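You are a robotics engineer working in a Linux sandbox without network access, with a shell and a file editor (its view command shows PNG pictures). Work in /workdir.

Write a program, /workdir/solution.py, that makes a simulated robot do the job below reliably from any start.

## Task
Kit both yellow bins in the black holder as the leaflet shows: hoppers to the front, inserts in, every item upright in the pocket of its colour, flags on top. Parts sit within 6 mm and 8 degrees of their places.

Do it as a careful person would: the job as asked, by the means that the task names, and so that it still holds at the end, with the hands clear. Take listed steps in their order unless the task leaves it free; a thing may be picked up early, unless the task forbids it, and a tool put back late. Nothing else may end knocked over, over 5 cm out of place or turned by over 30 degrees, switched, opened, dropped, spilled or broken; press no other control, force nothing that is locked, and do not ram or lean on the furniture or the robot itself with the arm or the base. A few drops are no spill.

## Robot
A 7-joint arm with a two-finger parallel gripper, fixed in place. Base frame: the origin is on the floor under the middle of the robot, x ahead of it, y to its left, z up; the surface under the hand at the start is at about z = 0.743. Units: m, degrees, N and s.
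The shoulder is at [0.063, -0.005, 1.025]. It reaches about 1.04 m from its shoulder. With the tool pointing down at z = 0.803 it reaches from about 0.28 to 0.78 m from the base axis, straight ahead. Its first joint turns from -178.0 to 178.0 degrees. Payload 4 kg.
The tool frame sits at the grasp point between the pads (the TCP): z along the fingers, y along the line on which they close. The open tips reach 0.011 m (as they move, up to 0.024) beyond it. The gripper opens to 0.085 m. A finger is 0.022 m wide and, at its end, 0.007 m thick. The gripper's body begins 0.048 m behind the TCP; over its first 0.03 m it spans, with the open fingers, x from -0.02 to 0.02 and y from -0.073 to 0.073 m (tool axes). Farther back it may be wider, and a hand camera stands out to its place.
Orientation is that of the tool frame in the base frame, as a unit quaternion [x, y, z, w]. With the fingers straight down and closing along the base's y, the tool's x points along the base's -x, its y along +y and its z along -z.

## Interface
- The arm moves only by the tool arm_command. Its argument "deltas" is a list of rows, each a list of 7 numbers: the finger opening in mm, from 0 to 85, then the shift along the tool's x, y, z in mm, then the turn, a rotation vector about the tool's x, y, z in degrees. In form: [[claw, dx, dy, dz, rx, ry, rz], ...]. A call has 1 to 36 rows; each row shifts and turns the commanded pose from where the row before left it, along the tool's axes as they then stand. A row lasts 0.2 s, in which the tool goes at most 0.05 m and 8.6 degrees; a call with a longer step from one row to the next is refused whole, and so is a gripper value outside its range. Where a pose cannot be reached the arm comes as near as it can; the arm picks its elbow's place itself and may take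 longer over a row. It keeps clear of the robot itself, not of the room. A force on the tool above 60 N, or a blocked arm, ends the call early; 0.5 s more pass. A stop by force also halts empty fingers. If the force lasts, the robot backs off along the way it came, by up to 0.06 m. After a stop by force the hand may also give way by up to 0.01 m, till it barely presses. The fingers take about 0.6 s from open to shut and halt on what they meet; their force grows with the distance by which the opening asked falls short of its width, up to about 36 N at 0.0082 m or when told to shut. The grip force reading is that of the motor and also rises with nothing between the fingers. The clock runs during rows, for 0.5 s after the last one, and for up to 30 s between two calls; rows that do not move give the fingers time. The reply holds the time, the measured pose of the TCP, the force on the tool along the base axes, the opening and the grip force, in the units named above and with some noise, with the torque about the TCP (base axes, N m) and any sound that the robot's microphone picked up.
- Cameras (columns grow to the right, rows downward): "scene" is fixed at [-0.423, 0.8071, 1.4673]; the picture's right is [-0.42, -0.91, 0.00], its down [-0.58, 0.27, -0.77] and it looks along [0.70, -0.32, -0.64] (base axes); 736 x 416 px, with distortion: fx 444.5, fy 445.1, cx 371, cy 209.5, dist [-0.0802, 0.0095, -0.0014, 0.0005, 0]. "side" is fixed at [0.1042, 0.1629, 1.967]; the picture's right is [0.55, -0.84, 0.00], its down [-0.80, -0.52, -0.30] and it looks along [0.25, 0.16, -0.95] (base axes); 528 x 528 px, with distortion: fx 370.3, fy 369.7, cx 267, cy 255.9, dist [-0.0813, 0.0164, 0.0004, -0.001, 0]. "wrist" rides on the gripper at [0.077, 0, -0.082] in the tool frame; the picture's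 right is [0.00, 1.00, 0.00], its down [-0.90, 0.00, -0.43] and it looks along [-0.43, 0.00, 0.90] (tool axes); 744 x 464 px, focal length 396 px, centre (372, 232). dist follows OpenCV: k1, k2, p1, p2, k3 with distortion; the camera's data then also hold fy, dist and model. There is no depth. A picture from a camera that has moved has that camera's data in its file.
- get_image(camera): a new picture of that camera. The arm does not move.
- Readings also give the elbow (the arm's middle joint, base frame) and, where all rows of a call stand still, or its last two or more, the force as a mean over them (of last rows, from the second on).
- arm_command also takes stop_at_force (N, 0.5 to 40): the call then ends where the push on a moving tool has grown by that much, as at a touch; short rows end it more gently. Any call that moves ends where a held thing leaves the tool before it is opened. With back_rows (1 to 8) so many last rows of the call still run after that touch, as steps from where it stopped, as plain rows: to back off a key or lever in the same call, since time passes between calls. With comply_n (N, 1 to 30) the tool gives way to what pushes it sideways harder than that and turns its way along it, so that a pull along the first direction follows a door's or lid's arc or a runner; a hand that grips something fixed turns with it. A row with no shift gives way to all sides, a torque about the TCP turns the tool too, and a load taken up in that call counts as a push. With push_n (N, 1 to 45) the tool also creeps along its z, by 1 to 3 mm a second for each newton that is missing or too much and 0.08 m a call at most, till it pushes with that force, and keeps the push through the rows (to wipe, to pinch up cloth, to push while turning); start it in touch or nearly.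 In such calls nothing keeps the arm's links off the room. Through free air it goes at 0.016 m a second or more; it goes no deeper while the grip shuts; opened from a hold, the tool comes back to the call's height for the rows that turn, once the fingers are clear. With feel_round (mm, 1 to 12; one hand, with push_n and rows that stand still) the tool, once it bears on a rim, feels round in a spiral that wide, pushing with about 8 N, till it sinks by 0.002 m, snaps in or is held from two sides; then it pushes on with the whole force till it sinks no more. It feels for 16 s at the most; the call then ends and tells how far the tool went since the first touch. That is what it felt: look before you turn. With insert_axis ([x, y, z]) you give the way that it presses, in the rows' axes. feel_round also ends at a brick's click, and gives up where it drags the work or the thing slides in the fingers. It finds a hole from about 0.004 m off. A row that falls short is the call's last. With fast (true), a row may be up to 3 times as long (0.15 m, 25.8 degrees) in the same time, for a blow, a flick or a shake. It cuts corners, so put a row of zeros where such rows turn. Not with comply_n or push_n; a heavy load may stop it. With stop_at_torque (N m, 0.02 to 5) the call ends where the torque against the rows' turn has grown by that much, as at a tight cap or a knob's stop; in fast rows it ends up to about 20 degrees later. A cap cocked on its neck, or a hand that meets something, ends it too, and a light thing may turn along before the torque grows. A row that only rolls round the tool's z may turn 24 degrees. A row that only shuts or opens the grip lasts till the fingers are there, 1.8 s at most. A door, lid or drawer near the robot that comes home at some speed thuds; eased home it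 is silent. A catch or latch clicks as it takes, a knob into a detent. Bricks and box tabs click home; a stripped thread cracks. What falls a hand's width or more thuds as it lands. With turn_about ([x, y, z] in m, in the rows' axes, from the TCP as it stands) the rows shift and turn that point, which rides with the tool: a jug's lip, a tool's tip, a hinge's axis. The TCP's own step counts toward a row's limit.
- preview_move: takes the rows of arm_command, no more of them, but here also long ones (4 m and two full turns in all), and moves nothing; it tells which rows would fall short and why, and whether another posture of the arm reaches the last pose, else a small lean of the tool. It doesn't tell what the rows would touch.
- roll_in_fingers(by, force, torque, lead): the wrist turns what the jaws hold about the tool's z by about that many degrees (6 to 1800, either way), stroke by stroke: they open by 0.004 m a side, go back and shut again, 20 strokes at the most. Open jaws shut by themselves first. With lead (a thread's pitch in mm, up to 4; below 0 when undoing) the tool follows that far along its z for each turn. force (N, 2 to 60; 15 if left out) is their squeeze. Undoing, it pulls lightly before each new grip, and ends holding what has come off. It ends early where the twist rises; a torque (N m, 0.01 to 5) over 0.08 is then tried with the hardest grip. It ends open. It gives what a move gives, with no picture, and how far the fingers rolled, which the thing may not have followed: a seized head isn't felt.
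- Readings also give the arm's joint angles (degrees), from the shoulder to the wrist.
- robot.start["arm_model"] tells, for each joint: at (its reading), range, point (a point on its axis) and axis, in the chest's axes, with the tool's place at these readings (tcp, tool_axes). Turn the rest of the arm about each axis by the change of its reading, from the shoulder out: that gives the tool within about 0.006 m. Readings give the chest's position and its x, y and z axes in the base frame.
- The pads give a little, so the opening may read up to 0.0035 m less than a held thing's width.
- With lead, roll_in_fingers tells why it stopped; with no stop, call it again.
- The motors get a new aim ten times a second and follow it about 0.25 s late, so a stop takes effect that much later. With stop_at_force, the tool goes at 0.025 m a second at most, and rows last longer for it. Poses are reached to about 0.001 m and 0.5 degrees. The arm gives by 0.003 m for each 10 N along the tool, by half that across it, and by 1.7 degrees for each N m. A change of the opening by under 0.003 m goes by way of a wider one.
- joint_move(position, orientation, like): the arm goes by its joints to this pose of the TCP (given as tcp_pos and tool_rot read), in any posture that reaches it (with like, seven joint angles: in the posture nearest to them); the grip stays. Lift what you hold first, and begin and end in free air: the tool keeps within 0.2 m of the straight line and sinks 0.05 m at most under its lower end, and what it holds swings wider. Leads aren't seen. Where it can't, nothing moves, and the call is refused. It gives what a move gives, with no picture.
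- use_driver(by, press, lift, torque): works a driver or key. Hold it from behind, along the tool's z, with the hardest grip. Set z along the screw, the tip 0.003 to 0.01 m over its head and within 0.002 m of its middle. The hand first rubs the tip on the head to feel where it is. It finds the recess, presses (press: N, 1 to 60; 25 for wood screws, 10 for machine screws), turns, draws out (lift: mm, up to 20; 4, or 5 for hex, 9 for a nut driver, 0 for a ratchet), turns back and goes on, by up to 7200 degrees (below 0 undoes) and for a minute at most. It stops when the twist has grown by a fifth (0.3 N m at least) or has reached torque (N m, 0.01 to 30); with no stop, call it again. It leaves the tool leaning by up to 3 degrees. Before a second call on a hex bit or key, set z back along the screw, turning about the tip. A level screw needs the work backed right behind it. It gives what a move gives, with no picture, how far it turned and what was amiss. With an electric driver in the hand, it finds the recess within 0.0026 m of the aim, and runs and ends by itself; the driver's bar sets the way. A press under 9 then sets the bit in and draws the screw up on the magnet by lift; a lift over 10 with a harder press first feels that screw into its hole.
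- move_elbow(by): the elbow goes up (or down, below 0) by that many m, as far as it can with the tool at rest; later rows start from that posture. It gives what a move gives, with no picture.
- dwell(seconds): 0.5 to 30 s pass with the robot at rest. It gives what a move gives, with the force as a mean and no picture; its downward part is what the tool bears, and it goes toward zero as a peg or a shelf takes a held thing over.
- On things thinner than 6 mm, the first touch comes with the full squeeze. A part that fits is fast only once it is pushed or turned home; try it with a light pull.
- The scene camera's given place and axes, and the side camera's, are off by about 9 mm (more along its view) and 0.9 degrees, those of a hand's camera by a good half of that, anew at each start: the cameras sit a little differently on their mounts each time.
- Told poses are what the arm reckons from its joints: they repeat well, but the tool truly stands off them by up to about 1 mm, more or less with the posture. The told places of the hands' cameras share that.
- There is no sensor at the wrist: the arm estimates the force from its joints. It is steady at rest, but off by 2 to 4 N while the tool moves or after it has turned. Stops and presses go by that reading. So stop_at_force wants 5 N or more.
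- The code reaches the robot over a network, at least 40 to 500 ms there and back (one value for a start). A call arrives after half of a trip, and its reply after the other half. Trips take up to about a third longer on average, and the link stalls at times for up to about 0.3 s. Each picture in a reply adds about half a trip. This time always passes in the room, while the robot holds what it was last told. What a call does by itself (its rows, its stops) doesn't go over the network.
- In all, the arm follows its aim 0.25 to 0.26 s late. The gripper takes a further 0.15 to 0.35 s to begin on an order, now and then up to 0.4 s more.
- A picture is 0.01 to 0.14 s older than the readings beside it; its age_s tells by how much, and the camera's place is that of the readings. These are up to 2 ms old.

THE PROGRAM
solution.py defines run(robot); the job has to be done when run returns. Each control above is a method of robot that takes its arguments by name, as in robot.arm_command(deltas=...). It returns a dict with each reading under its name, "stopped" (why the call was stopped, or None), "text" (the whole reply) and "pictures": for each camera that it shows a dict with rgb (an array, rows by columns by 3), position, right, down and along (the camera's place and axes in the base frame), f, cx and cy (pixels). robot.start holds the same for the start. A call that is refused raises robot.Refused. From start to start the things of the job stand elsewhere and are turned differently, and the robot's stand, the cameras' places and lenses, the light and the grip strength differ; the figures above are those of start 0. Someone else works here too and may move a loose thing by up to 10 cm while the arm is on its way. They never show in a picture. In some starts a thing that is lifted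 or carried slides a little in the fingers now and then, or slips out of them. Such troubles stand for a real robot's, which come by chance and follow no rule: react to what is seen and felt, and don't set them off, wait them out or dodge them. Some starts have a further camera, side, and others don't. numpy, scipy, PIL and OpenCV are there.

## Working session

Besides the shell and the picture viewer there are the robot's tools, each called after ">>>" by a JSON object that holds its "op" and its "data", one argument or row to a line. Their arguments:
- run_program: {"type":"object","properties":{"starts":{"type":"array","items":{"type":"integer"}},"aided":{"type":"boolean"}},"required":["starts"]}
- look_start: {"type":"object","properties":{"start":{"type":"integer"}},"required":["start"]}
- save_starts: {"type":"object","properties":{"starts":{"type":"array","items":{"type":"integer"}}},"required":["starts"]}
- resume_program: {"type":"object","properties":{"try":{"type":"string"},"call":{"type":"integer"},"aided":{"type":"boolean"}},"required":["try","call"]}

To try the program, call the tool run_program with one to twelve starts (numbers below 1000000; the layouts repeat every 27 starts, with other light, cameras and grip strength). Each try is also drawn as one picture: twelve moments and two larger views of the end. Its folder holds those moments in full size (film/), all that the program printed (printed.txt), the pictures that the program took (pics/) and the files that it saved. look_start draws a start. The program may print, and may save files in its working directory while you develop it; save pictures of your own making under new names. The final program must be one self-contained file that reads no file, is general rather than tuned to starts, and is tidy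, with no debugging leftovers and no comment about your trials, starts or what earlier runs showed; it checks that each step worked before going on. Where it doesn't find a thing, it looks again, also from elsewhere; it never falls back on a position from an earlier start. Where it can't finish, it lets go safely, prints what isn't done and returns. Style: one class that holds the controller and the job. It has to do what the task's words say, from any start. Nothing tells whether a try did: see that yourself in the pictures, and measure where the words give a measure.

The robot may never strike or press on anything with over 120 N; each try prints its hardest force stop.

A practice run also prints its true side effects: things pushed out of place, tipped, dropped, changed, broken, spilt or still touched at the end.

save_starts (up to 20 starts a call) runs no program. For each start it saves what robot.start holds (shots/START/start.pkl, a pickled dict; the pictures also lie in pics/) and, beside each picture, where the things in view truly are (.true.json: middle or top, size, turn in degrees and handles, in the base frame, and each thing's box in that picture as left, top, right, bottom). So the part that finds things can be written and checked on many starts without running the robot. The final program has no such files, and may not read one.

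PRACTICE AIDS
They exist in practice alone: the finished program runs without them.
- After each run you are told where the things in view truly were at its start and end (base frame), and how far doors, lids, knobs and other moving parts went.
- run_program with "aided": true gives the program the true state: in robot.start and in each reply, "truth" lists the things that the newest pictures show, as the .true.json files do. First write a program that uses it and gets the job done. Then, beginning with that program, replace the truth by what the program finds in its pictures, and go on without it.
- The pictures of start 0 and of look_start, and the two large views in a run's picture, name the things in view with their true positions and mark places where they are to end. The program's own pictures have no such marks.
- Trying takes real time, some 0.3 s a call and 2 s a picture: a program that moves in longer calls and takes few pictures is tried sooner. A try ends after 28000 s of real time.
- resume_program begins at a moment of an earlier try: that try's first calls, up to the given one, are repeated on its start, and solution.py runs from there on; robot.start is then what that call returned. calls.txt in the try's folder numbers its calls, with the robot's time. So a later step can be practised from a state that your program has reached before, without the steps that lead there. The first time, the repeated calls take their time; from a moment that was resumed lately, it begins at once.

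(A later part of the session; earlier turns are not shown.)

```bash
cd /workdir/dev; cat p1_head.py p2_motion.py
```

```text
"""Kits two bins in their holder as the leaflet shows: bins, inserts, items, flags.

Every thing is modelled as a few coloured convex solids. The same models serve to find things in
the wrist camera's pictures, to measure how they sit in the hand and to plan free moves.
Lengths are in mm, angles in degrees, poses are 4 x 4 matrices in the base frame. A thing's own
frame lies under its foot, with x to the right and y to the back as it stands in the finished kit.
"""
from itertools import islice, product, takewhile
from types import SimpleNamespace

import cv2
import numpy as np
from scipy.ndimage import maximum_filter
from scipy.spatial import ConvexHull, cKDTree
from scipy.spatial.transform import Rotation

inv, norm = np.linalg.inv, np.linalg.norm

# The leaflet. For each kit: its bay's x, its insert, its flag and its items with their pockets.
KITS = (
    (-86, "white", "red", (
        ("bottle", "purple", -37, 0), ("bottle", "teal", 37, 0),
        ("cartridge", "red", 28, 66), ("can", "blue", -28, 66),
        ("carton", "green", -28, -66), ("carton", "black", 28, -66))),
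    (86, "blue", "green", (
        ("anchor", "steel", -37, 0), ("anchor", "steel", 37, 0),
        ("cartridge", "white", -28, -66), ("can", "orange", 28, -66),
        ("carton", "brown", -28, 66), ("carton", "pink", 28, 66))),
)
SLOTS = {"anchor": 30, "flag": 40}
RADIUS = {"can": 20, "cartridge": 17.5, "bottle": 13, "anchor": 6}
BAY_FLOOR, BIN_FLOOR, POCKET_FLOOR, RACK_FLOOR = 6, 3.6, 4.5, 6
INSERT_TOP, POST_TOP, SOCKET_DEPTH = 30, 125, 16

# How things are held: the length of pad in use, and the places (x, y, the tips' height, yaw, width).
HOLDS = {
    "bin": (24, [(x, y, 95, 90, 11) for x in (-65.5, 65.5) for y in range(-114, 91, 34)]
            + [(x, 115.3, 95, 0, 14.5) for x in (-35, 0, 35)]),
    "insert": (18, [(0, 0, 92, 0, 22), (0, 0, 92, 90, 18)]),
    "carton": (18, [(0, 0, 88, 0, 28), (0, 0, 88, 90, 40)]),
    "can": (18, [(0, 0, 95, 0, 39)]),
    "cartridge": (15, [(0, 0, 88, 0, 35)]),
    "bottle": (10, [(0, 0, 89, 0, 16)]),
    "anchor": (10, [(0, 0, 115.5, 0, 12)]),
    "flag": (10, [(0, 0, 26, 0, 6), (0, 0, 30, 90, 44)]),
}
TILTS = (0, 10, 20, 30, 45, 60)
# A bin that is out of reach otherwise is taken with the fingers leaning across its wall; it tips as they shut.
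CANTS = (0, 10, 20)
# The same for things that have fallen over. The pads then reach past the thing's axis by one of the depths.
LYING_HOLDS = {
    "carton": [(0, 0, z, yaw, width) for z in (80, 45, 10) for yaw, width in ((0, 28), (90, 40))],
    "can": [(0, 0, z, 0, 39) for z in (85, 50, 15)],
    "cartridge": [(0, 0, z, 0, 35) for z in (85, 50, 15)],
    "bottle": [(0, 0, z, 0, 25.5) for z in (58, 35, 10)],
    "anchor": [(0, 0, z, 0, 12) for z in (66, 45, 15)],
    "flag": [(0, 0, z, 90, 44) for z in (20, 25)],
}
LYING_TILTS, DEPTHS = (30, 45, 60, 70, 90, 110, 130), (12, 7, 2.5)
# Where to set a thing down, try after try: this far beside its place, along the pads and across them.
TRIES = ((0, 0), (0, 0), (4, 0), (-4, 0), (0, 2.5), (0, -2.5), (8, 0), (-8, 0))

# Hue, its tolerance, least and greatest saturation.
COLOURS = {
    "yellow": (52, 11, .42, 1), "orange": (17, 8, .6, 1), "red": (2, 10, .5, 1),
    "brown": (28, 7, .42, .8), "wood": (33, 7, .36, .75), "pink": (338, 14, .3, .75),
    "purple": (277, 22, .3, 1), "blue": (220, 15, .35, 1), "teal": (177, 17, .35, 1),
    "green": (128, 28, .33, 1),
}

# Points on a can's silver ring and bottom, and on a carton's white labels.
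MARKS = {
    "can": [(r * np.cos(a), r * np.sin(a), z) for r, z in ((20, 91), (12, 0)) for a in np.radians(range(0, 360, 15))],
    "carton": list(product(range(-12, 13, 4), (-14, 14), range(78, 95, 4))),
}

# Rounds of places to look at, in the holder's frame: x, y, and the tool's yaw and tilt.
STATIONS = (
    ((-480, 30, 0, 25), (-170, -20, 0, 25), (170, -20, 0, 25), (480, 30, 0, 25),
     (300, 120, -90, 25), (0, 80, -90, 10), (0, 330, 0, 60), (0, 80, 90, 10), (-300, 120, 90, 25)),
    ((-420, -60, 40, 10), (-200, -130, 0, 0), (0, -130, 0, 0), (200, -130, 0, 0), (420, -60, -40, 10)),
    ((450, 200, 0, 40), (220, 200, 0, 40), (0, 160, 0, 40), (-220, 200, 0, 40), (-450, 200, 0, 40)),
)
ALL_ROUND = ((-75, 5), (0, 40), (0, 10), (75, 5))
BENCH_MIDDLE, BENCH_HALF = (0, 180), (700, 360)

# The arm and the hand.
UPPER_ARM, FOREARM, WRIST_TO_TCP = 420.8, 314.3, 309.5
DRAWN_IN = (5, 0, 78, 0, 85)
OPEN = 85.0
SAG = .025
PASSING_HEIGHT, LIFT, DRAG = 180, 50, 70
CAMERA_TILT = 25.476
CAMERA_AT = (76.9, 0, -81.7)
JOINT_LIMITS = 130, 115, 90, 142, 140, 110, 160
MAST, MAST_HEAD = (-60, 167), np.linspace((-42, 226, 1522), (-4, 144, 1522), 4)

# How far a fit may shift and turn a thing.
FIXED = 1e-4
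RESTING, NUDGED = (20, 20, FIXED, FIXED, FIXED, 20), (1, 1, FIXED, FIXED, FIXED, .5)
LEVEL, LOOSE = (20, 20, 20, FIXED, FIXED, 20), (20, 20, 20, 20, 20, 20)
SLIDING, SWINGING, HANGING = (2, .3, 3, .5, FIXED, .5), (2, .3, 3, .5, 3, .5), (2, .6, 1, 2, 2, 1)
# From where the fits of a held thing start.
SLIDES, SWINGS, WIDE_SWINGS = (0, -5, 8, 16, 23), (0, 5, -5, 11, -11, 18, -18), (26, -26, 35, -35)
# Shares of a thing's outline that the pictures bear out.
SURE, CERTAIN = .72, .86


def shift(x=0.0, y=0.0, z=0.0):
    pose = np.eye(4)
    pose[:3, 3] = x, y, z
    return pose


def turn(x=0.0, y=0.0, z=0.0):
    """The turn by a rotation vector."""
    pose = np.eye(4)
    pose[:3, :3] = cv2.Rodrigues(np.radians([x, y, z]))[0]
    return pose


def to_pose(step):
    return shift(*step[:3]) @ turn(*step[3:])


def to_step(pose):
    return np.r_[pose[:3, 3], Rotation.from_matrix(pose[:3, :3]).as_rotvec(degrees=True)]


def apply(pose, points):
    return np.asarray(points) @ pose[:3, :3].T + pose[:3, 3]


def wrap(angle):
    return (angle + 180) % 360 - 180


def bearing(vector):
    return np.degrees(np.arctan2(vector[1], vector[0]))


def lean(pose):
    """The angle between a frame's z and the vertical."""
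    return np.degrees(np.arccos(np.clip(pose[2, 2], -1, 1)))


def lies(thing, pose):
    return thing.kind in LYING_HOLDS and lean(pose) > 45


def downward(yaw, tilt=0.0):
    """The tool pointing down, its camera on the side `yaw`, the fingers swung by `tilt` that way."""
    return turn(z=yaw) @ turn(y=-tilt) @ turn(x=180)


def canted(grip, angle):
    """A hold on a wall with the fingers swung across the wall, towards the thing's middle."""
    across, pads = grip[:3, 1], apply(grip, (0, 0, 10))
    axis = np.sign(pads @ across) * np.cross((0, 0, 1), across)
    return shift(*pads) @ turn(*angle * axis) @ shift(*-pads) @ grip


def ramp(value, zero, one):
    return np.clip((value - zero) / (one - zero), 0, 1)


def solid(colour, points):
    """The convex hull of some points, with its face planes and with points along its edges."""
    points = np.array(list(points), float)
    hull = ConvexHull(points)
    edges = {tuple(sorted(np.delete(face, k))) for i, face in enumerate(hull.simplices) for k in range(3)
             if hull.equations[i, :3] @ hull.equations[hull.neighbors[i, k], :3] < .9999}
    wire = np.vstack([np.linspace(points[a], points[b], int(norm(points[a] - points[b]) / 5) + 2)
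                      for a, b in edges])
    centre = (points.min(0) + points.max(0)) / 2
    return SimpleNamespace(
        colour=colour, points=points[hull.vertices], wire=np.unique(wire.round(1), axis=0),
        planes=np.unique(hull.equations.round(5), axis=0),
        centre=centre, radius=norm(points - centre, axis=1).max())


def box(colour, xs, ys, zs):
    return solid(colour, product(xs, ys, zs))


def prism(colour, xs, outline):
    return solid(colour, ((x, y, z) for x in xs for y, z in outline))


def lathe(colour, profile, x=0, y=0, sides=24):
    angles = np.linspace(0, 2 * np.pi, sides, endpoint=False)
    return solid(colour, ((x + r * np.cos(a), y + r * np.sin(a), z) for r, z in profile for a in angles))


def finger_reach(gap):
    """How far the finger tips stand beyond the TCP at this opening."""
    return 11 + .92 * (np.sqrt(57.1 ** 2 - (gap / 2 - 4.9) ** 2) - 43)


def hand_solids(gap):
    """The two pads, then the rest of the fingers, the gripper's body, the wrist and the camera."""
    tip, half = finger_reach(gap), gap / 2
    pad = [(s * x, z) for s in (-1, 1) for x, z in ((11, -38), (11, -6), (10.2, -3), (8, -.8), (5, 0))]
    solids = [solid("black", ((x, s * (half + y), tip + z) for x, z in pad for y in (0, 7.4))) for s in (-1, 1)]
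    for s in (-1, 1):
        back = ((7, -4), (12, -6), (14, -37), (7, -37))
        joint = ((0, -38), (14, -36), (31, -48), (31, -58), (0, -52))
        solids.append(prism("black", (-8, 8), [(s * (half + y), tip + z) for y, z in back]))
        solids.append(prism("black", (-14, 14), [(s * (half + y), tip + z) for y, z in joint]))
        solids.append(prism("black", (-20, 20), [(s * (half + 2), tip - 41), (s * (half + 14), tip - 41),
                                                 (s * (half + 31), tip - 58), (s * 66, -80), (s * 8, -80)]))
    return solids + [
        box("black", (-20, 20), (-40, 40), (-80, -48)), box("black", (-38, 38), (-66, 66), (-105, -78)),
        lathe("black", ((50, -320), (50, -100)), sides=12), box("black", (30, 102), (-48, 48), (-135, -80))]


def shape(kind, colour):
    """The solids of a thing."""
    if kind == "can":
        return [lathe(colour, ((18.5, 0), (19.8, 1), (19.8, 92), (19.4, 122.5), (18.2, 126), (15, 128)))]
    if kind == "cartridge":
        return [lathe(colour, ((16.5, 0), (17.4, 1), (17.4, 111), (15, 115), (8, 118))),
                lathe("black", ((7.7, 118), (7.7, 133)))]
    if kind == "bottle":
        return [lathe(colour, ((11.5, 0), (12.7, 1.5), (12.7, 80), (8, 87.5))),
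                lathe("white", ((8, 87.5), (8, 103.7), (4, 106.5))),
                lathe("white", ((4.2, 106.5), (3.1, 122)), sides=12)]
    if kind == "anchor":
        return [lathe(colour, ((5, 0), (5.9, 1.5), (5.9, 129), (5.2, 130))), lathe(colour, ((12, 100), (12, 102.5))),
                lathe(colour, ((10.2, 102.5), (10.2, 113)), sides=12)]
    if kind == "carton":
        return [box(colour, (-20, 20), (-14, 14), (0, 118))]
    if kind == "flag":
        return [box(colour, (-21.8, 21.8), (-3, 3), (18.2, 41.2)), box(colour, (-5, 5), (-3, 3), (1.2, 18.2))]
    if kind == "flag rack":
        return [box(colour, (-70, 70), (-25, 25), (0, 22))]
    if kind == "anchor rack":
        return [box(colour, (-50, 50), (-20, 20), (0, 40))]
    if kind == "holder":
        return [box(colour, (-169.5, 169.5), (-134.5, 126.5), (0, 18))]
    if kind == "insert":
        ring = (INSERT_TOP, INSERT_TOP + .3)
        solids = [box(colour, (-57, 57), (-102, 102), (0, INSERT_TOP)),
                  box(colour, (-9, 9), (-11, 11), (INSERT_TOP, POST_TOP))]
        for item, tint, x, y in next(kit[3] for kit in KITS if kit[1] == colour):
            tint = "white" if tint in ("steel", "white") else "pale " + tint
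            solids.append(box(tint, (x - 26.75, x + 26.75), (y - 20.75, y + 20.75), ring) if item == "carton" else
                          lathe(tint, [(RADIUS[item] + 6.75, z) for z in ring], x, y, 32))
        return solids
    if kind == "bin":
        wall = ((-104.5, 0), (-139.5, 25), (-145.8, 69), (-130.5, 120), (109, 120), (107.5, 0))
        solids = [box(colour, (-66.7, 66.7), (-104.5, 107.5), (0, BIN_FLOOR)),
                  box("inner " + colour, (-59.5, 59.5), (-104.5, 104.4), (BIN_FLOOR, BIN_FLOOR + .4)),
                  box(colour, (-71, 71), (108.5, 122.8), (115, 126.4))]
        solids += [prism(colour, (-63, 63), outline) for outline in (
            ((104.4, 0), (107.5, 0), (109, 120), (106, 120)),
            ((-104.5, 0), (-139.5, 25), (-137, 27), (-104.5, BIN_FLOOR)),
            ((-139.5, 25), (-145.8, 69), (-142.5, 69), (-137, 27)))]
        for s in (-1, 1):
            solids += [prism(colour, (s * 59.6, s * 64), wall),
                       box(colour, (s * 64, s * 71), (-131, 122.8), (115, 126.4))]
        return solids
    sheet = (("white", 0, ((-210, 0), (210, 0), (210, 300), (-210, 300))),
             ("black", .5, ((-176, 237), (-106, 215), (-126, 167), (-197, 189))),
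             ("yellow", .5, ((-74, 233), (-8, 212), (-9, 196), (-27, 155), (-93, 175), (-94, 188))))
    return [solid(tint, apply(shift(z=4) @ turn(x=-30), [(x, y, z) for x, z in outline for y in (-front, 1)]))
            for tint, front, outline in sheet]


def model(kind, colour, solids=None):
    """A thing. Its pose is None while it isn't known; `last` is then where it was before."""
    solids = solids or shape(kind, colour)
    wire = np.vstack([part.wire for part in solids])
    return SimpleNamespace(kind=kind, colour=colour, name=f"{colour} {kind}", solids=solids, wire=wire,
                           low=wire.min(0), high=wire.max(0), radius=norm(np.ptp(wire, axis=0)) / 2,
                           pose=None, last=None, parent=None, done=False)


def posed(thing, pose):
    return SimpleNamespace(**{**vars(thing), "pose": pose})


def middle(thing):
    return apply(thing.pose, (thing.low + thing.high) / 2)


def paint(image, points, value):
    """Fills the hull of some points in an image."""
    return cv2.fillConvexPoly(image, cv2.convexHull(points[:, :2].round().astype(np.int32)), value)


def peaks(image, least, apart):
    """Yields the cells (u, v) of an image's highest peaks, wiping each out."""
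    while image.max() > least:
        peak = cv2.minMaxLoc(image)[3]
        yield peak
        cv2.circle(image, peak, apart, -1, -1)


def rests(thing, angles, heights=(0,)):
    """The poses of a thing that is tipped by these angles, each way, with its lowest point at these heights."""
    axes = ((0, 1), (1, 0), (0, -1), (-1, 0))[:1 if thing.kind in RADIUS else 4 if thing.high[0] > 55 else 2]
    turns = [turn(angle * x, angle * y) for angle in angles for x, y in (axes if angle % 180 else axes[:1])]
    centre = (0, 0, thing.high[2] / 2)
    return [shift(*-apply(tipped, centre)[:2], height - apply(tipped, thing.wire)[:, 2].min()) @ tipped
            for height in heights for tipped in turns]


def best_of(options):
    return max(filter(None, options), key=lambda option: option.merit, default=None)


class Kitter:
    """The controller and the job."""

    def __init__(self, robot):
        self.robot = robot
        self.held = self.grip = None
        self.read(robot.start)
        self.gap = OPEN
        self.arm = {key: np.array(value, float) for key, value in robot.start["arm_model"].items()}
        self.chest = shift(*np.multiply(robot.start["chest position"], 1000))
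        self.shoulder = apply(self.chest, 1000 * np.r_[self.arm["point"][0, :2], self.arm["point"][1, 2]])
        self.mount = shift(*CAMERA_AT) @ turn(y=-CAMERA_TILT) @ turn(z=90)
        self.correction = np.eye(4)
        self.grey = None
        self.hands = {}
        self.table = 743.0

        self.holder, self.leaflet = model("holder", "black"), model("leaflet", "white")
        self.racks = {kind: model(kind + " rack", "wood") for kind in ("flag", "anchor")}
        self.spare = model("can", "green")
        self.bins, self.inserts, self.items, self.flags = [], [], [], []
        for bay, insert, flag, items in KITS:
            self.bins.append(self.part("bin", "yellow", self.holder, shift(bay, 3, BAY_FLOOR)))
            self.inserts.append(self.part("insert", insert, self.bins[-1], shift(z=BIN_FLOOR)))
            self.flags.append(self.part("flag", flag, self.inserts[-1], shift(z=POST_TOP - SOCKET_DEPTH)))
            self.items += [self.part(kind, colour, self.inserts[-1], shift(x, y, POCKET_FLOOR))
                           for kind, colour, x, y in items]
        self.parts = self.bins + self.inserts + self.items + self.flags
        self.things = [self.holder, self.leaflet, self.spare, *self.racks.values(), *self.parts]
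        self.blocked = []

    @staticmethod
    def part(kind, colour, parent, seat):
        """A thing of the kit, which belongs at `seat` in the frame of `parent`."""
        thing = model(kind, colour)
        thing.parent, thing.seat = parent, seat
        return thing

    def known(self, *but):
        return [thing for thing in self.things if thing.pose is not None and not any(thing is b for b in but)]

    def hand(self, pose, gap):
        gap = round(gap * 5) / 5
        if gap not in self.hands:
            self.hands[gap] = model("hand", "black", hand_solids(gap))
        return posed(self.hands[gap], pose)

    def read(self, reply):
        self.reply = reply
        self.tool = shift(*np.multiply(reply["tcp_pos"], 1000))
        self.tool[:3, :3] = Rotation.from_quat(reply["tool_rot"]).as_matrix()
        self.opening = 1000 * reply["finger_gap"]
        if self.held and self.opening < self.held.width - 2.5:
            thing, self.held = self.held, None
            thing.pose = self.tool @ inv(self.grip)
            self.lose(thing)
            raise RuntimeError(f"{thing.name}: slipped out of the fingers")

    # ---------------------------------------------------------------- reach and room

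    def joints(self, pose, swivel=0):
        """The joint angles that reach a pose, elbow up and clear of their limits and of the robot's mast; or None."""
        x, y, along = pose[:3, :3].T
        wrist = pose[:3, 3] - WRIST_TO_TCP * along - self.shoulder
        span = norm(wrist)
        if not 262 < span < 727:
            return None
        rise = np.arcsin(wrist[2] / span) + np.arccos((span + (UPPER_ARM ** 2 - FOREARM ** 2) / span) / UPPER_ARM / 2)
        out, elbow, up = (turn(*wrist / span * swivel) @ turn(z=bearing(wrist)))[:3, :3].T
        upper = np.cos(rise) * out + np.sin(rise) * up
        fore = (wrist - UPPER_ARM * upper) / FOREARM
        links = self.shoulder + np.vstack([np.linspace(UPPER_ARM * upper, end, 12) for end in (np.zeros(3), wrist)])
        if norm(links[:, :2] - MAST, axis=1).min() < 101 or norm(links[:, None] - MAST_HEAD, axis=2).min() < 124:
            return self.joints(pose, swivel + 20) if span > 520 and swivel < 60 else None
        heading = bearing(upper if swivel else wrist)
        out, side, _ = turn(z=heading)[:3, :3].T
        hinge = np.cross(fore, along)
        angles = np.array([
            heading, bearing((upper[2], upper @ out)), bearing((elbow @ side, np.cross(elbow, side) @ upper)),
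            np.degrees(np.arccos(upper @ fore)), bearing((elbow @ hinge, np.cross(hinge, elbow) @ fore)),
            bearing((fore @ along, norm(hinge))), bearing((-hinge @ y, hinge @ x))])
        if abs(angles[4]) > 100:
            angles[4:] = wrap(angles[4:] * (1, -1, 1) + (180, 0, 180))
        locked = abs(angles[5]) < 12 and abs(angles[4]) > 50
        return angles if not locked and (np.abs(angles) < JOINT_LIMITS).all() else None

    def forward(self, angles):
        """The tool's pose at these joint angles."""
        pose = shift(*1000 * self.arm["tcp"])
        pose[:3, :3] = self.arm["tool_axes"].T
        for point, axis, change in list(zip(1000 * self.arm["point"], self.arm["axis"], angles - self.arm["at"]))[::-1]:
            pose = shift(*point) @ turn(*axis * change) @ shift(*-point) @ pose
        return self.chest @ pose

    @staticmethod
    def distance(body, others, far=20.0):
        """The gap between a body and the nearest of some others, `far` at the most."""
        gap = far
        for other in others:
            if norm(middle(body) - middle(other)) > body.radius + other.radius + far:
                continue
            for a, b in ((body, other), (other, body)):
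                points = apply(inv(b.pose) @ a.pose, a.wire)
                points = points[((points > b.low - far) & (points < b.high + far)).all(1)]
                for part in b.solids if len(points) else ():
                    gap = min(gap, (points @ part.planes[:, :3].T + part.planes[:, 3]).max(1).min())
        return gap

    def load(self, tool):
        """The hand, and what it holds, with the tool at this pose."""
        bodies = [self.hand(tool, self.opening if self.held else self.gap)]
        return bodies + [posed(self.held, tool @ inv(self.grip))] if self.held else bodies

    def raised(self, tool, bodies=None):
        """The pose straight above `tool` at which the hand and its load pass over all that stands on the bench."""
        lowest = min(apply(body.pose, body.wire)[:, 2].min() for body in bodies or self.load(tool))
        return shift(z=max(0, self.table + PASSING_HEIGHT - lowest)) @ tool

    # ---------------------------------------------------------------- moving

    def move(self, goal, step=30.0, **options):
        """Takes the tool along a straight line. Tells whether it got there."""
        way = to_step(inv(self.tool) @ goal)
        count = int(max(norm(way[:3]) / step, norm(way[3:]) / 6)) + 1
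        path = [to_pose(way * share) for share in np.linspace(0, 1, min(count, 35) + 1)]
        rows = [[self.gap, *to_step(inv(a) @ b).tolist()] for a, b in zip(path, path[1:] + path[-1:])]
        self.read(self.robot.arm_command(deltas=rows, **options))
        return not self.reply["stopped"] and norm(self.tool[:3, 3] - goal[:3, 3]) < 5

    def fingers(self, gap):
        if gap != self.gap:
            self.gap = min(float(gap), OPEN)
            self.read(self.robot.arm_command(deltas=[[self.gap, 0, 0, 0, 0, 0, 0]] * 3))

    def free_way(self, start, end):
        """Whether the tool keeps near the straight line, and clear, as the joints go from one posture to another."""
        tools = [self.forward(angles) for angles in np.linspace(start, end, int(np.abs(end - start).max() / 4) + 3)]
        path = np.array([tool[:3, 3] for tool in tools])
        if norm(path - np.linspace(path[0], path[-1], len(path)), axis=1).max() > 170:
            return False
        others = self.known(self.held)
        return path[:, 2].min() > min(path[[0, -1], 2]) - 40 and all(
            self.distance(body, others, 8) >= 8 for tool in tools[1:-1] for body in self.load(tool))

    def travel(self, goal):
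        """Swings the arm through free air to a pose; if need be in legs, drawn in. Tells whether it got there."""
        end = self.joints(goal)
        for legs, drawn in [(1, 0), *product((2, 3, 5), (0, .3, .6, 1))] if end is not None else ():
            stops = np.linspace(self.reply["joint angles"], end, legs + 1)
            stops[1:-1, 1:6] += drawn * (DRAWN_IN - stops[1:-1, 1:6])
            if not all(map(self.free_way, stops, stops[1:])):
                continue
            try:
                for angles, pose in zip(stops[1:], [*map(self.forward, stops[1:-1]), goal]):
                    self.read(self.robot.joint_move(position=(pose[:3, 3] / 1000).tolist(), like=angles.tolist(),
                                                    orientation=Rotation.from_matrix(pose[:3, :3]).as_quat().tolist()))
                    if self.reply["stopped"]:
                        raise RuntimeError("the arm was stopped on its way")
                return True
            except self.robot.Refused:
                continue
        return False
```

```bash
cd /workdir/dev; cat p3_vision.py
```

```text
    # ---------------------------------------------------------------- pictures

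    def picture(self):
        """A new view: the wrist camera's picture, white-balanced, with the camera's told pose and the hand."""
        data = self.robot.get_image(camera="wrist")["pictures"]["wrist"]
        lens = np.array([[data["f"], 0, data["cx"]], [0, data.get("fy", data["f"]), data["cy"]], [0, 0, 1]])
        rgb = np.asarray(data["rgb"], np.float32)
        if self.grey is None:
            self.grey = self.bench_grey(rgb)
        told = shift(*np.multiply(data["position"], 1000))
        told[:3, :3] = Rotation.from_matrix(np.transpose([data["right"], data["down"], data["along"]])).as_matrix()
        return SimpleNamespace(told=told, lens=lens, rgb=cv2.GaussianBlur(rgb / self.grey, (0, 0), .6), maps={},
                               hand=self.hand(told @ inv(self.mount), self.opening))

    @staticmethod
    def bench_grey(rgb):
        """The colour of the bench: the commonest of the nearly neutral tones that aren't dark."""
        pixels = cv2.blur(rgb, (5, 5))[::4, ::4].reshape(-1, 3)
        bright = pixels.max(1)
        pixels = pixels[(bright > .45 * np.percentile(bright, 85)) & (np.ptp(pixels, axis=1) < .24 * bright)]
        if len(pixels) < 50:
            return np.full(3, 140, np.float32)
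        level = np.log(pixels.mean(1))
        steps = np.linspace(level.min(), level.max(), 40)
        counts = np.abs(level[:, None] - steps) < .13
        return np.median(pixels[counts[:, counts.sum(0).argmax()]], axis=0)

    @staticmethod
    def likeness(view, colour):
        """For each pixel, from 0 to 255, how much it looks like this colour."""
        if colour not in view.maps:
            hue, saturation, value = cv2.split(cv2.cvtColor(view.rgb, cv2.COLOR_RGB2HSV))
            if colour == "black":
                like = ramp(value, .9, .5) * ramp(saturation * value, .2, .1)
            elif colour == "pale black":
                like = ramp(value, 1.25, 1) * ramp(saturation, .32, .18)
            elif colour == "white":
                like = ramp(value, .4, .65) * ramp(saturation, .32, .18)
            elif colour == "bright":
                like = ramp(value, 1.05, 1.25) * ramp(saturation, .32, .18)
            elif colour == "glint":
                usual = cv2.medianBlur(np.clip(100 * value, 0, 255).astype(np.uint8), 31) / 100
                like = ramp(cv2.blur(np.abs(value - usual) / (usual + .1), (3, 3)), .05, .25) * ramp(saturation, .6, .3)
            elif colour == "steel":
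                like = .7 + .3 * ramp(saturation, .5, .25)
            else:
                centre, tolerance, low, high = COLOURS[colour.split()[-1]]
                if colour.startswith("pale"):
                    centre, tolerance, low = centre - 4, tolerance + 14, .16
                like = (ramp(np.abs(wrap(hue - centre)), 1.3 * tolerance, .7 * tolerance) * ramp(value, .08, .2)
                        * ramp(saturation, .5 * low, low) * ramp(saturation, high + .12, high))
            view.maps[colour] = (255 * like).round().astype(np.uint8)
        return view.maps[colour]

    def eye(self, view):
        return view.told @ self.correction

    @staticmethod
    def pixels(view, points):
        """Where points, given in the camera's frame, show in the picture."""
        scaled = points @ view.lens.T
        return scaled[:, :2] / np.maximum(scaled[:, 2:], 1)

    @staticmethod
    def cast(starts, rays, things):
        """For each ray the depth, the thing's number (or -1) and the colour of what it meets first."""
        depth, owner, colour = np.full(len(rays), np.inf), np.full(len(rays), -1), np.full(len(rays), "", "U12")
        for number, thing in enumerate(things):
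            origin = np.broadcast_to(apply(inv(thing.pose), starts), rays.shape)
            way = rays @ thing.pose[:3, :3]
            unit = way / norm(way, axis=1, keepdims=True)
            for part in thing.solids:
                to_centre = part.centre - origin
                near = np.flatnonzero((to_centre ** 2).sum(1) - (to_centre * unit).sum(1) ** 2 < part.radius ** 2)
                if not len(near):
                    continue
                slope = way[near] @ part.planes[:, :3].T + 1e-12
                cross = -(origin[near] @ part.planes[:, :3].T + part.planes[:, 3]) / slope
                enter = np.where(slope < 0, cross, -np.inf).max(1)
                hit = (enter > 0) & (enter < np.where(slope > 0, cross, np.inf).min(1)) & (enter < depth[near])
                depth[near[hit]], owner[near[hit]], colour[near[hit]] = enter[hit], number, part.colour
        return depth, owner, colour

    def outline(self, thing, view):
        """Points on those outlines of a thing that should show, their normals in the picture and colours."""
        eye = self.eye(view)
        to_eye = inv(eye) @ thing.pose
        points, normals, colours = [np.zeros((0, 3))], [np.zeros((0, 2))], []
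        for part in thing.solids[:2] if thing.kind == "hand" else thing.solids:
            seen = apply(to_eye, part.points)
            if seen[:, 2].min() < 20:
                continue
            corners = self.pixels(view, seen)
            ring = cv2.convexHull(corners.astype(np.float32), returnPoints=False)[:, 0]
            sides = corners[np.roll(ring, -1)] - corners[ring]
            lengths = norm(sides, axis=1) + 1e-9
            stops = np.arange(1, lengths.sum(), max(3.5, lengths.sum() / 130))
            side = np.searchsorted(lengths.cumsum(), stops)
            rest = ((lengths.cumsum()[side] - stops) / lengths[side])[:, None]
            points.append(rest * part.points[ring[side]] + (1 - rest) * part.points[np.roll(ring, -1)[side]])
            normals.append(sides[side, ::-1] * (1, -1) / lengths[side, None])
            colours += [part.colour] * len(side)
        points, normals, colours = np.vstack(points), np.vstack(normals), np.array(colours, "U12")
        seen = apply(to_eye, points)
        at = self.pixels(view, seen)
        shown = ((at > 5) & (at < np.array(view.rgb.shape[1::-1]) - 6)).all(1)
        points, normals, colours, seen, at = (values[shown] for values in (points, normals, colours, seen, at))
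        beside = np.vstack([at + step * normals for step in (-1, 1.2, 4)])
        rays = np.c_[beside, np.ones(len(beside))] @ (eye[:3, :3] @ inv(view.lens)).T
        scene = [thing] + self.known(thing) + ([] if thing.kind == "hand" else [view.hand])
        depth, owner, colour = (values.reshape(3, -1) for values in self.cast(eye[:3, 3], rays, scene))
        shown = (owner[0] == 0) & (colour[0] == colours)
        shown &= ((colour[1:] != colours) & (depth[1:] > .97 * seen[:, 2])).all(0)
        return points[shown], normals[shown], colours[shown], at[shown]

    def edges(self, thing, view, reach):
        """Seeks the thing's outline in the picture, up to `reach` pixels from where it should be."""
        points, normals, colours, at = self.outline(thing, view)
        match = SimpleNamespace(points=points, normals=normals, view=view, target=np.zeros(0), miss=np.zeros(0),
                                weight=np.zeros(0))
        if not len(points):
            return match
        steps = np.arange(-reach - 3, reach + 3.1, .5)
        grid = (at[:, None] + steps[:, None] * normals[:, None]).astype(np.float32)
        tones = cv2.remap(view.rgb, grid, None, cv2.INTER_CUBIC, borderMode=cv2.BORDER_REPLICATE)
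        like = np.zeros(tones.shape[:2], np.float32)
        for colour in set(colours):
            own = colours == colour
            for shade, share in ((colour, 1), ("pale " + colour, .55))[:1 + (colour in COLOURS)]:
                found = cv2.remap(self.likeness(view, shade), grid[own], None, cv2.INTER_LINEAR,
                                  borderMode=cv2.BORDER_REPLICATE)
                like[own] = np.maximum(like[own], share / 255 * found)
        slope = norm(tones[:, 6:-4] - tones[:, 4:-6], axis=2)
        before, contrast, after = slope[:, :-2], slope[:, 1:-1], slope[:, 2:]
        inside, outside = (like[:, :-12] + like[:, 3:-9]) / 2, (like[:, 12:] + like[:, 9:-3]) / 2
        if thing is self.held:
            inside = .5 + inside / 2
        distinct = np.array([{"white": .3, "steel": .3, "inner yellow": .3, "black": .62}.get(c, .8) for c in colours])
        weight = inside * (1 - distinct[:, None] * outside) * ramp(contrast, .02, .07)
        weight *= (contrast >= before) & (contrast > after)
        score = weight * np.sqrt(contrast) * np.exp(-.7 * (steps[6:-6] / reach) ** 2)
        best = np.arange(len(at)), score.argmax(1)
        peak = (after[best] - before[best]) / np.maximum(2 * contrast[best] - after[best] - before[best], 1e-6)
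        match.miss = steps[6:-6][best[1]] + np.clip(peak, -1, 1) / 4
        match.target = (at * normals).sum(1) + match.miss
        match.weight = weight[best]
        return match

    def agreement(self, thing, views):
        """The share of the thing's outline that the pictures bear out, and the count of its points."""
        good = []
        for view in views:
            slack = np.clip(view.lens[0, 0] / norm(middle(thing) - view.told[:3, 3]), 1.5, 2.5)
            match = self.edges(thing, view, 3)
            good += list((match.weight > .25) & (np.abs(match.miss) < slack))
        return sum(good) / (len(good) + (20 if len(views) > 1 else 5)), len(good)

    def misfit(self, match, pose, correction=np.eye(4)):
        seen = apply(inv(self.eye(match.view) @ correction) @ pose, match.points)
        return (self.pixels(match.view, seen) * match.normals).sum(1) - match.target

    @staticmethod
    def solve(errors, weights, start, spread, scale):
        """Robust least squares on `errors(x)`, with x held near zero by its expected `spread`."""
        x = np.array(start, float)
        base = errors(x)
        slopes = np.transpose([(errors(x + step) - base) / .01 for step in .01 * np.eye(len(x))])
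        prior = 1 / np.square(spread)
        for _ in range(6):
            error = base + slopes @ (x - start)
            weighted = slopes.T * weights / (1 + (error / scale) ** 2) ** 2 / scale ** 2
            x -= np.linalg.solve(weighted @ slopes + np.diag(prior), weighted @ error + prior * x)
        return x

    def fit(self, thing, views, spread=RESTING, pivot=None, reaches=(10, 6, 3, 2)):
        """Moves a thing's model, in the axes of `pivot`, onto its outlines. Returns the agreement."""
        pivot = shift(*middle(thing)) if pivot is None else pivot
        relative = inv(pivot) @ thing.pose
        step, spread = np.zeros(7), np.r_[spread, .7]
        for reach in reaches:
            matches = [self.edges(thing, view, reach) for view in views]

            def errors(x):
                pose, halo = pivot @ to_pose(x[:6]) @ relative, x[6]
                return np.concatenate([self.misfit(match, pose) for match in matches]) + halo

            step = self.solve(errors, np.concatenate([match.weight for match in matches]) / 4, step, spread, .6 * reach)
            thing.pose = pivot @ to_pose(step[:6]) @ relative
        return self.agreement(thing, views)[0]

    def calibrate(self, things, views, reaches):
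        """Fits the wrist camera's mount, the bench's height and the places of things on it, all together."""
        def moved(thing, x, number):
            dx, dy, yaw = x[7 + 3 * number:10 + 3 * number]
            return thing.pose @ shift(dx, dy, x[6]) @ turn(z=yaw)

        for reach in reaches:
            matches = [(n, self.edges(thing, view, reach)) for n, thing in enumerate(things) for view in views]
            fingers = [self.edges(view.hand, view, 2 * reach) for view in views if reach < 8]

            def errors(x):
                poses, mount = [moved(thing, x, n) for n, thing in enumerate(things)], to_pose(x[:6])
                return np.concatenate([self.misfit(match, poses[n], mount) for n, match in matches]
                                      + [self.misfit(match, match.view.hand.pose, mount) / 2 for match in fingers])

            weights = np.concatenate([match.weight for _, match in matches] + [match.weight for match in fingers])
            spread = np.r_[5, 5, 5, .5, .5, .5, 3, np.full(3 * len(things), 20)]
            step = self.solve(errors, weights / 4, np.zeros(len(spread)), spread, .6 * reach)
            self.correction = self.correction @ to_pose(step[:6])
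            self.table += step[6]
            for number, thing in enumerate(things):
                thing.pose = moved(thing, step, number)

    # ---------------------------------------------------------------- finding things

    def probes(self, thing, rest):
        """Points with colours and weights that tell a resting thing from above: on it, and just beside it."""
        wire = apply(rest, thing.wire)
        low, high = wire.min(0) - 13, wire.max(0) + 13
        pitch = max(1.5, (high - low)[:2].max() / 110)
        grid = np.array(list(product(np.arange(low[0], high[0], pitch), np.arange(low[1], high[1], pitch), [high[2]])))
        body = SimpleNamespace(pose=rest, solids=thing.solids)
        depth, owner, colours = self.cast(grid, np.tile([0., 0, -1], (len(grid), 1)), [body])
        on = owner == 0
        top = grid[on] - np.outer(depth[on], (0, 0, 1))
        colours = np.array([{"white": "bright", "steel": "glint"}.get(colour, colour) for colour in colours[on]])
        distance, nearest = cKDTree(top[:, :2]).query(grid[:, :2])
        random = np.random.default_rng(0)
        beside = random.choice(np.flatnonzero((distance > 5) & (distance < 12)), 30)
        probes = [(np.r_[grid[i, :2], top[nearest[i], 2]], colours[nearest[i]], -.7 / 30) for i in beside]
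        if thing.kind == "cartridge":
            collar = np.flatnonzero((colours != "black") & (apply(inv(rest), top)[:, 2] > 90))
            probes += [(top[i], "black", -.4 / 12) for i in random.choice(collar, 12)]
        painted = np.ones(len(top), bool)
        for ring in thing.solids[2:] if thing.kind == "insert" else ():
            walls = ring.planes[np.abs(ring.planes[:, 2]) < .5]
            painted &= (apply(inv(rest), top) @ walls[:, :3].T + walls[:, 3]).max(1) > -4
        present = sorted(set(colours))
        for colour in present:
            chosen = random.choice(np.flatnonzero(painted & (colours == colour)), 10 + 40 // len(present))
            probes += [(top[i], colour, 1 / len(chosen) / len(present)) for i in chosen]
        if thing.kind in ("can", "cartridge", "bottle", "carton") and thing.colour != "white":
            probes += [(top[i] * (.7, .7, 0) + (0, 0, share * wire[:, 2].max()), thing.colour, 1 / 24)
                       for share in (.1, .35, .6) for i in random.choice(len(top), 8)]
        return probes

    def plan_view(self, views, colour, plane, size):
        """The mean likeness to a colour over a grid, whose cell (u, v) lies at `plane` @ (u, v, 0, 1)."""
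        total, count = np.zeros(size[::-1], np.float32), np.zeros(size[::-1], np.float32)
        for view in views:
            to_eye = inv(self.eye(view))
            if "free" not in view.maps:
                free = np.ones(view.rgb.shape[:2], np.float32)
                for part in view.hand.solids[:8]:
                    paint(free, self.pixels(view, apply(to_eye @ view.hand.pose, part.points)), 0)
                view.maps["free"] = cv2.erode(free, np.ones((9, 9)))
            warp = view.lens @ (to_eye @ plane)[:3, [0, 1, 3]]
            free, like = (cv2.warpPerspective(image, warp, size, flags=cv2.INTER_LINEAR | cv2.WARP_INVERSE_MAP)
                          for image in (view.maps["free"], self.likeness(view, colour)))
            total += free * like
            count += free
        return total / 255 / np.maximum(count, min(len(views), 1.5))

    def candidates(self, thing, views, centre, extent, rest, taken):
        """Yields likely places for a thing that rests like `rest`, near the frame `centre` and not on those `taken`."""
        cell = 3
        probes = self.probes(thing, rest)
        radius = max(norm(point[:2]) for point, _, _ in probes)
        border = int(radius / cell) + 2
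        width, height = (int(2 * half / cell) for half in extent)
        corner = centre @ shift(-extent[0], -extent[1])
        maps = {}
        for point, colour, _ in probes:
            level = round(point[2] / 5)
            if (colour, level) not in maps:
                plane = corner @ shift(-border * cell, -border * cell, 5 * level) @ np.diag([cell, cell, 1, 1])
                maps[colour, level] = self.plan_view(views, colour, plane, (width + 2 * border, height + 2 * border))
        upright = lean(rest) < 1
        period = 180 if upright and thing.kind in ("carton", "flag", "flag rack", "anchor rack", "holder") else 360
        yaws = [0] if upright and thing.kind in RADIUS else np.arange(0, period, np.clip(400 // radius, 3, 10))
        best, best_yaw = np.full((height, width), -1, np.float32), np.zeros((height, width))
        for yaw in yaws:
            score = np.zeros_like(best)
            cells = (apply(turn(z=yaw), [point for point, _, _ in probes])[:, :2] / cell).round().astype(int) + border
            for (u, v), (point, colour, weight) in zip(cells, probes):
                cv2.scaleAdd(maps[colour, round(point[2] / 5)][v:v + height, u:u + width], weight, score, score)
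            best_yaw[score > best] = yaw
            np.maximum(best, score, out=best)
        if self.holder.pose is not None:
            x, y = np.subtract(BENCH_HALF, 0 if upright else 25)
            bench = apply(inv(corner) @ self.holder.pose @ shift(*BENCH_MIDDLE), list(product((-x, x), (-y, y), [0])))
            best *= paint(np.zeros_like(best), bench / cell, 1)
        for other in taken:
            paint(best, apply(inv(corner) @ other.pose, other.wire) / cell, -1)
        for u, v in peaks(best, max(.1, .5 * best.max()), 7):
            yield corner @ shift(u * cell, v * cell) @ turn(z=best_yaw[v, u])

    def margin(self, thing):
        """How far a thing's middle is from the bench's edge."""
        return (BENCH_HALF - np.abs(apply(inv(self.holder.pose), middle(thing))[:2] - BENCH_MIDDLE)).min()

    def stable(self, thing):
        """Whether a thing can be where its model is: over the bench, borne by something and sunk into nothing."""
        height = apply(thing.pose, thing.wire)[:, 2].min() - self.table
        gaps = [(self.distance(thing, [other]), other) for other in self.known(thing, self.leaflet)]
        holed = ("holder", "insert", thing.kind + " rack") if lean(thing.pose) < 30 else ()
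        sunk = any(gap < -4 and other.kind not in holed for gap, other in gaps)
        borne = min(height, *(gap for gap, _ in gaps)) < 5 and self.margin(thing) > lean(thing.pose) / 6
        return borne and not sunk and height > -3

    def find(self, thing, views, centre, extent, postures=(np.eye(4),), least=.45, spread=RESTING):
        """Searches the views for a thing and takes a pose that agrees better than `least`. Returns the agreement."""
        best, best_pose = least, thing.pose
        twins = {"bin": [shift(y=-23) @ turn(z=180)], "carton": [turn(z=90)]}.get(thing.kind, [])
        reaches = (16, 12, 8, 5, 3, 2) if thing.high[0] > 55 or spread is LOOSE else (9, 6, 4, 3, 2)
        taken = [other for other in self.known(thing, self.racks.get(thing.kind))
                 if spread is RESTING or other.name == thing.name]
        for rest in postures:
            turns = [np.eye(4)] + (twins if lean(rest) < 45 else [turn(z=180)])
            for pose in islice(self.candidates(thing, views, centre, extent, rest, taken), 8 - 2 * len(turns)):
                for twin in turns:
                    thing.pose = pose @ twin @ rest
                    score = self.fit(thing, views, spread, reaches=reaches)
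                    if score > best and (thing.last is None or self.stable(thing)):
                        best, best_pose = score, thing.pose
                if best > (SURE if thing.last is None else CERTAIN):
                    thing.pose = best_pose
                    return best
        thing.pose = best_pose
        return best

    def tell_ends(self, thing, views):
        """Turns the model of a can or carton end for end if its pale marks show at the other end."""
        def paleness(pose):
            tones = [0]
            for view in views:
                eye, points = self.eye(view), apply(pose, MARKS[thing.kind])
                depth = self.cast(eye[:3, 3], points - eye[:3, 3], self.known() + [view.hand])[0]
                at = self.pixels(view, apply(inv(eye), points[depth > .998])).round().astype(int)
                tones += [view.rgb[v, u].min() for u, v in at if 0 <= v < len(view.rgb) and 0 <= u < len(view.rgb[0])]
            return np.mean(tones)

        thing.pose = max((thing.pose, thing.pose @ shift(z=thing.high[2]) @ turn(y=180)), key=paleness)
```

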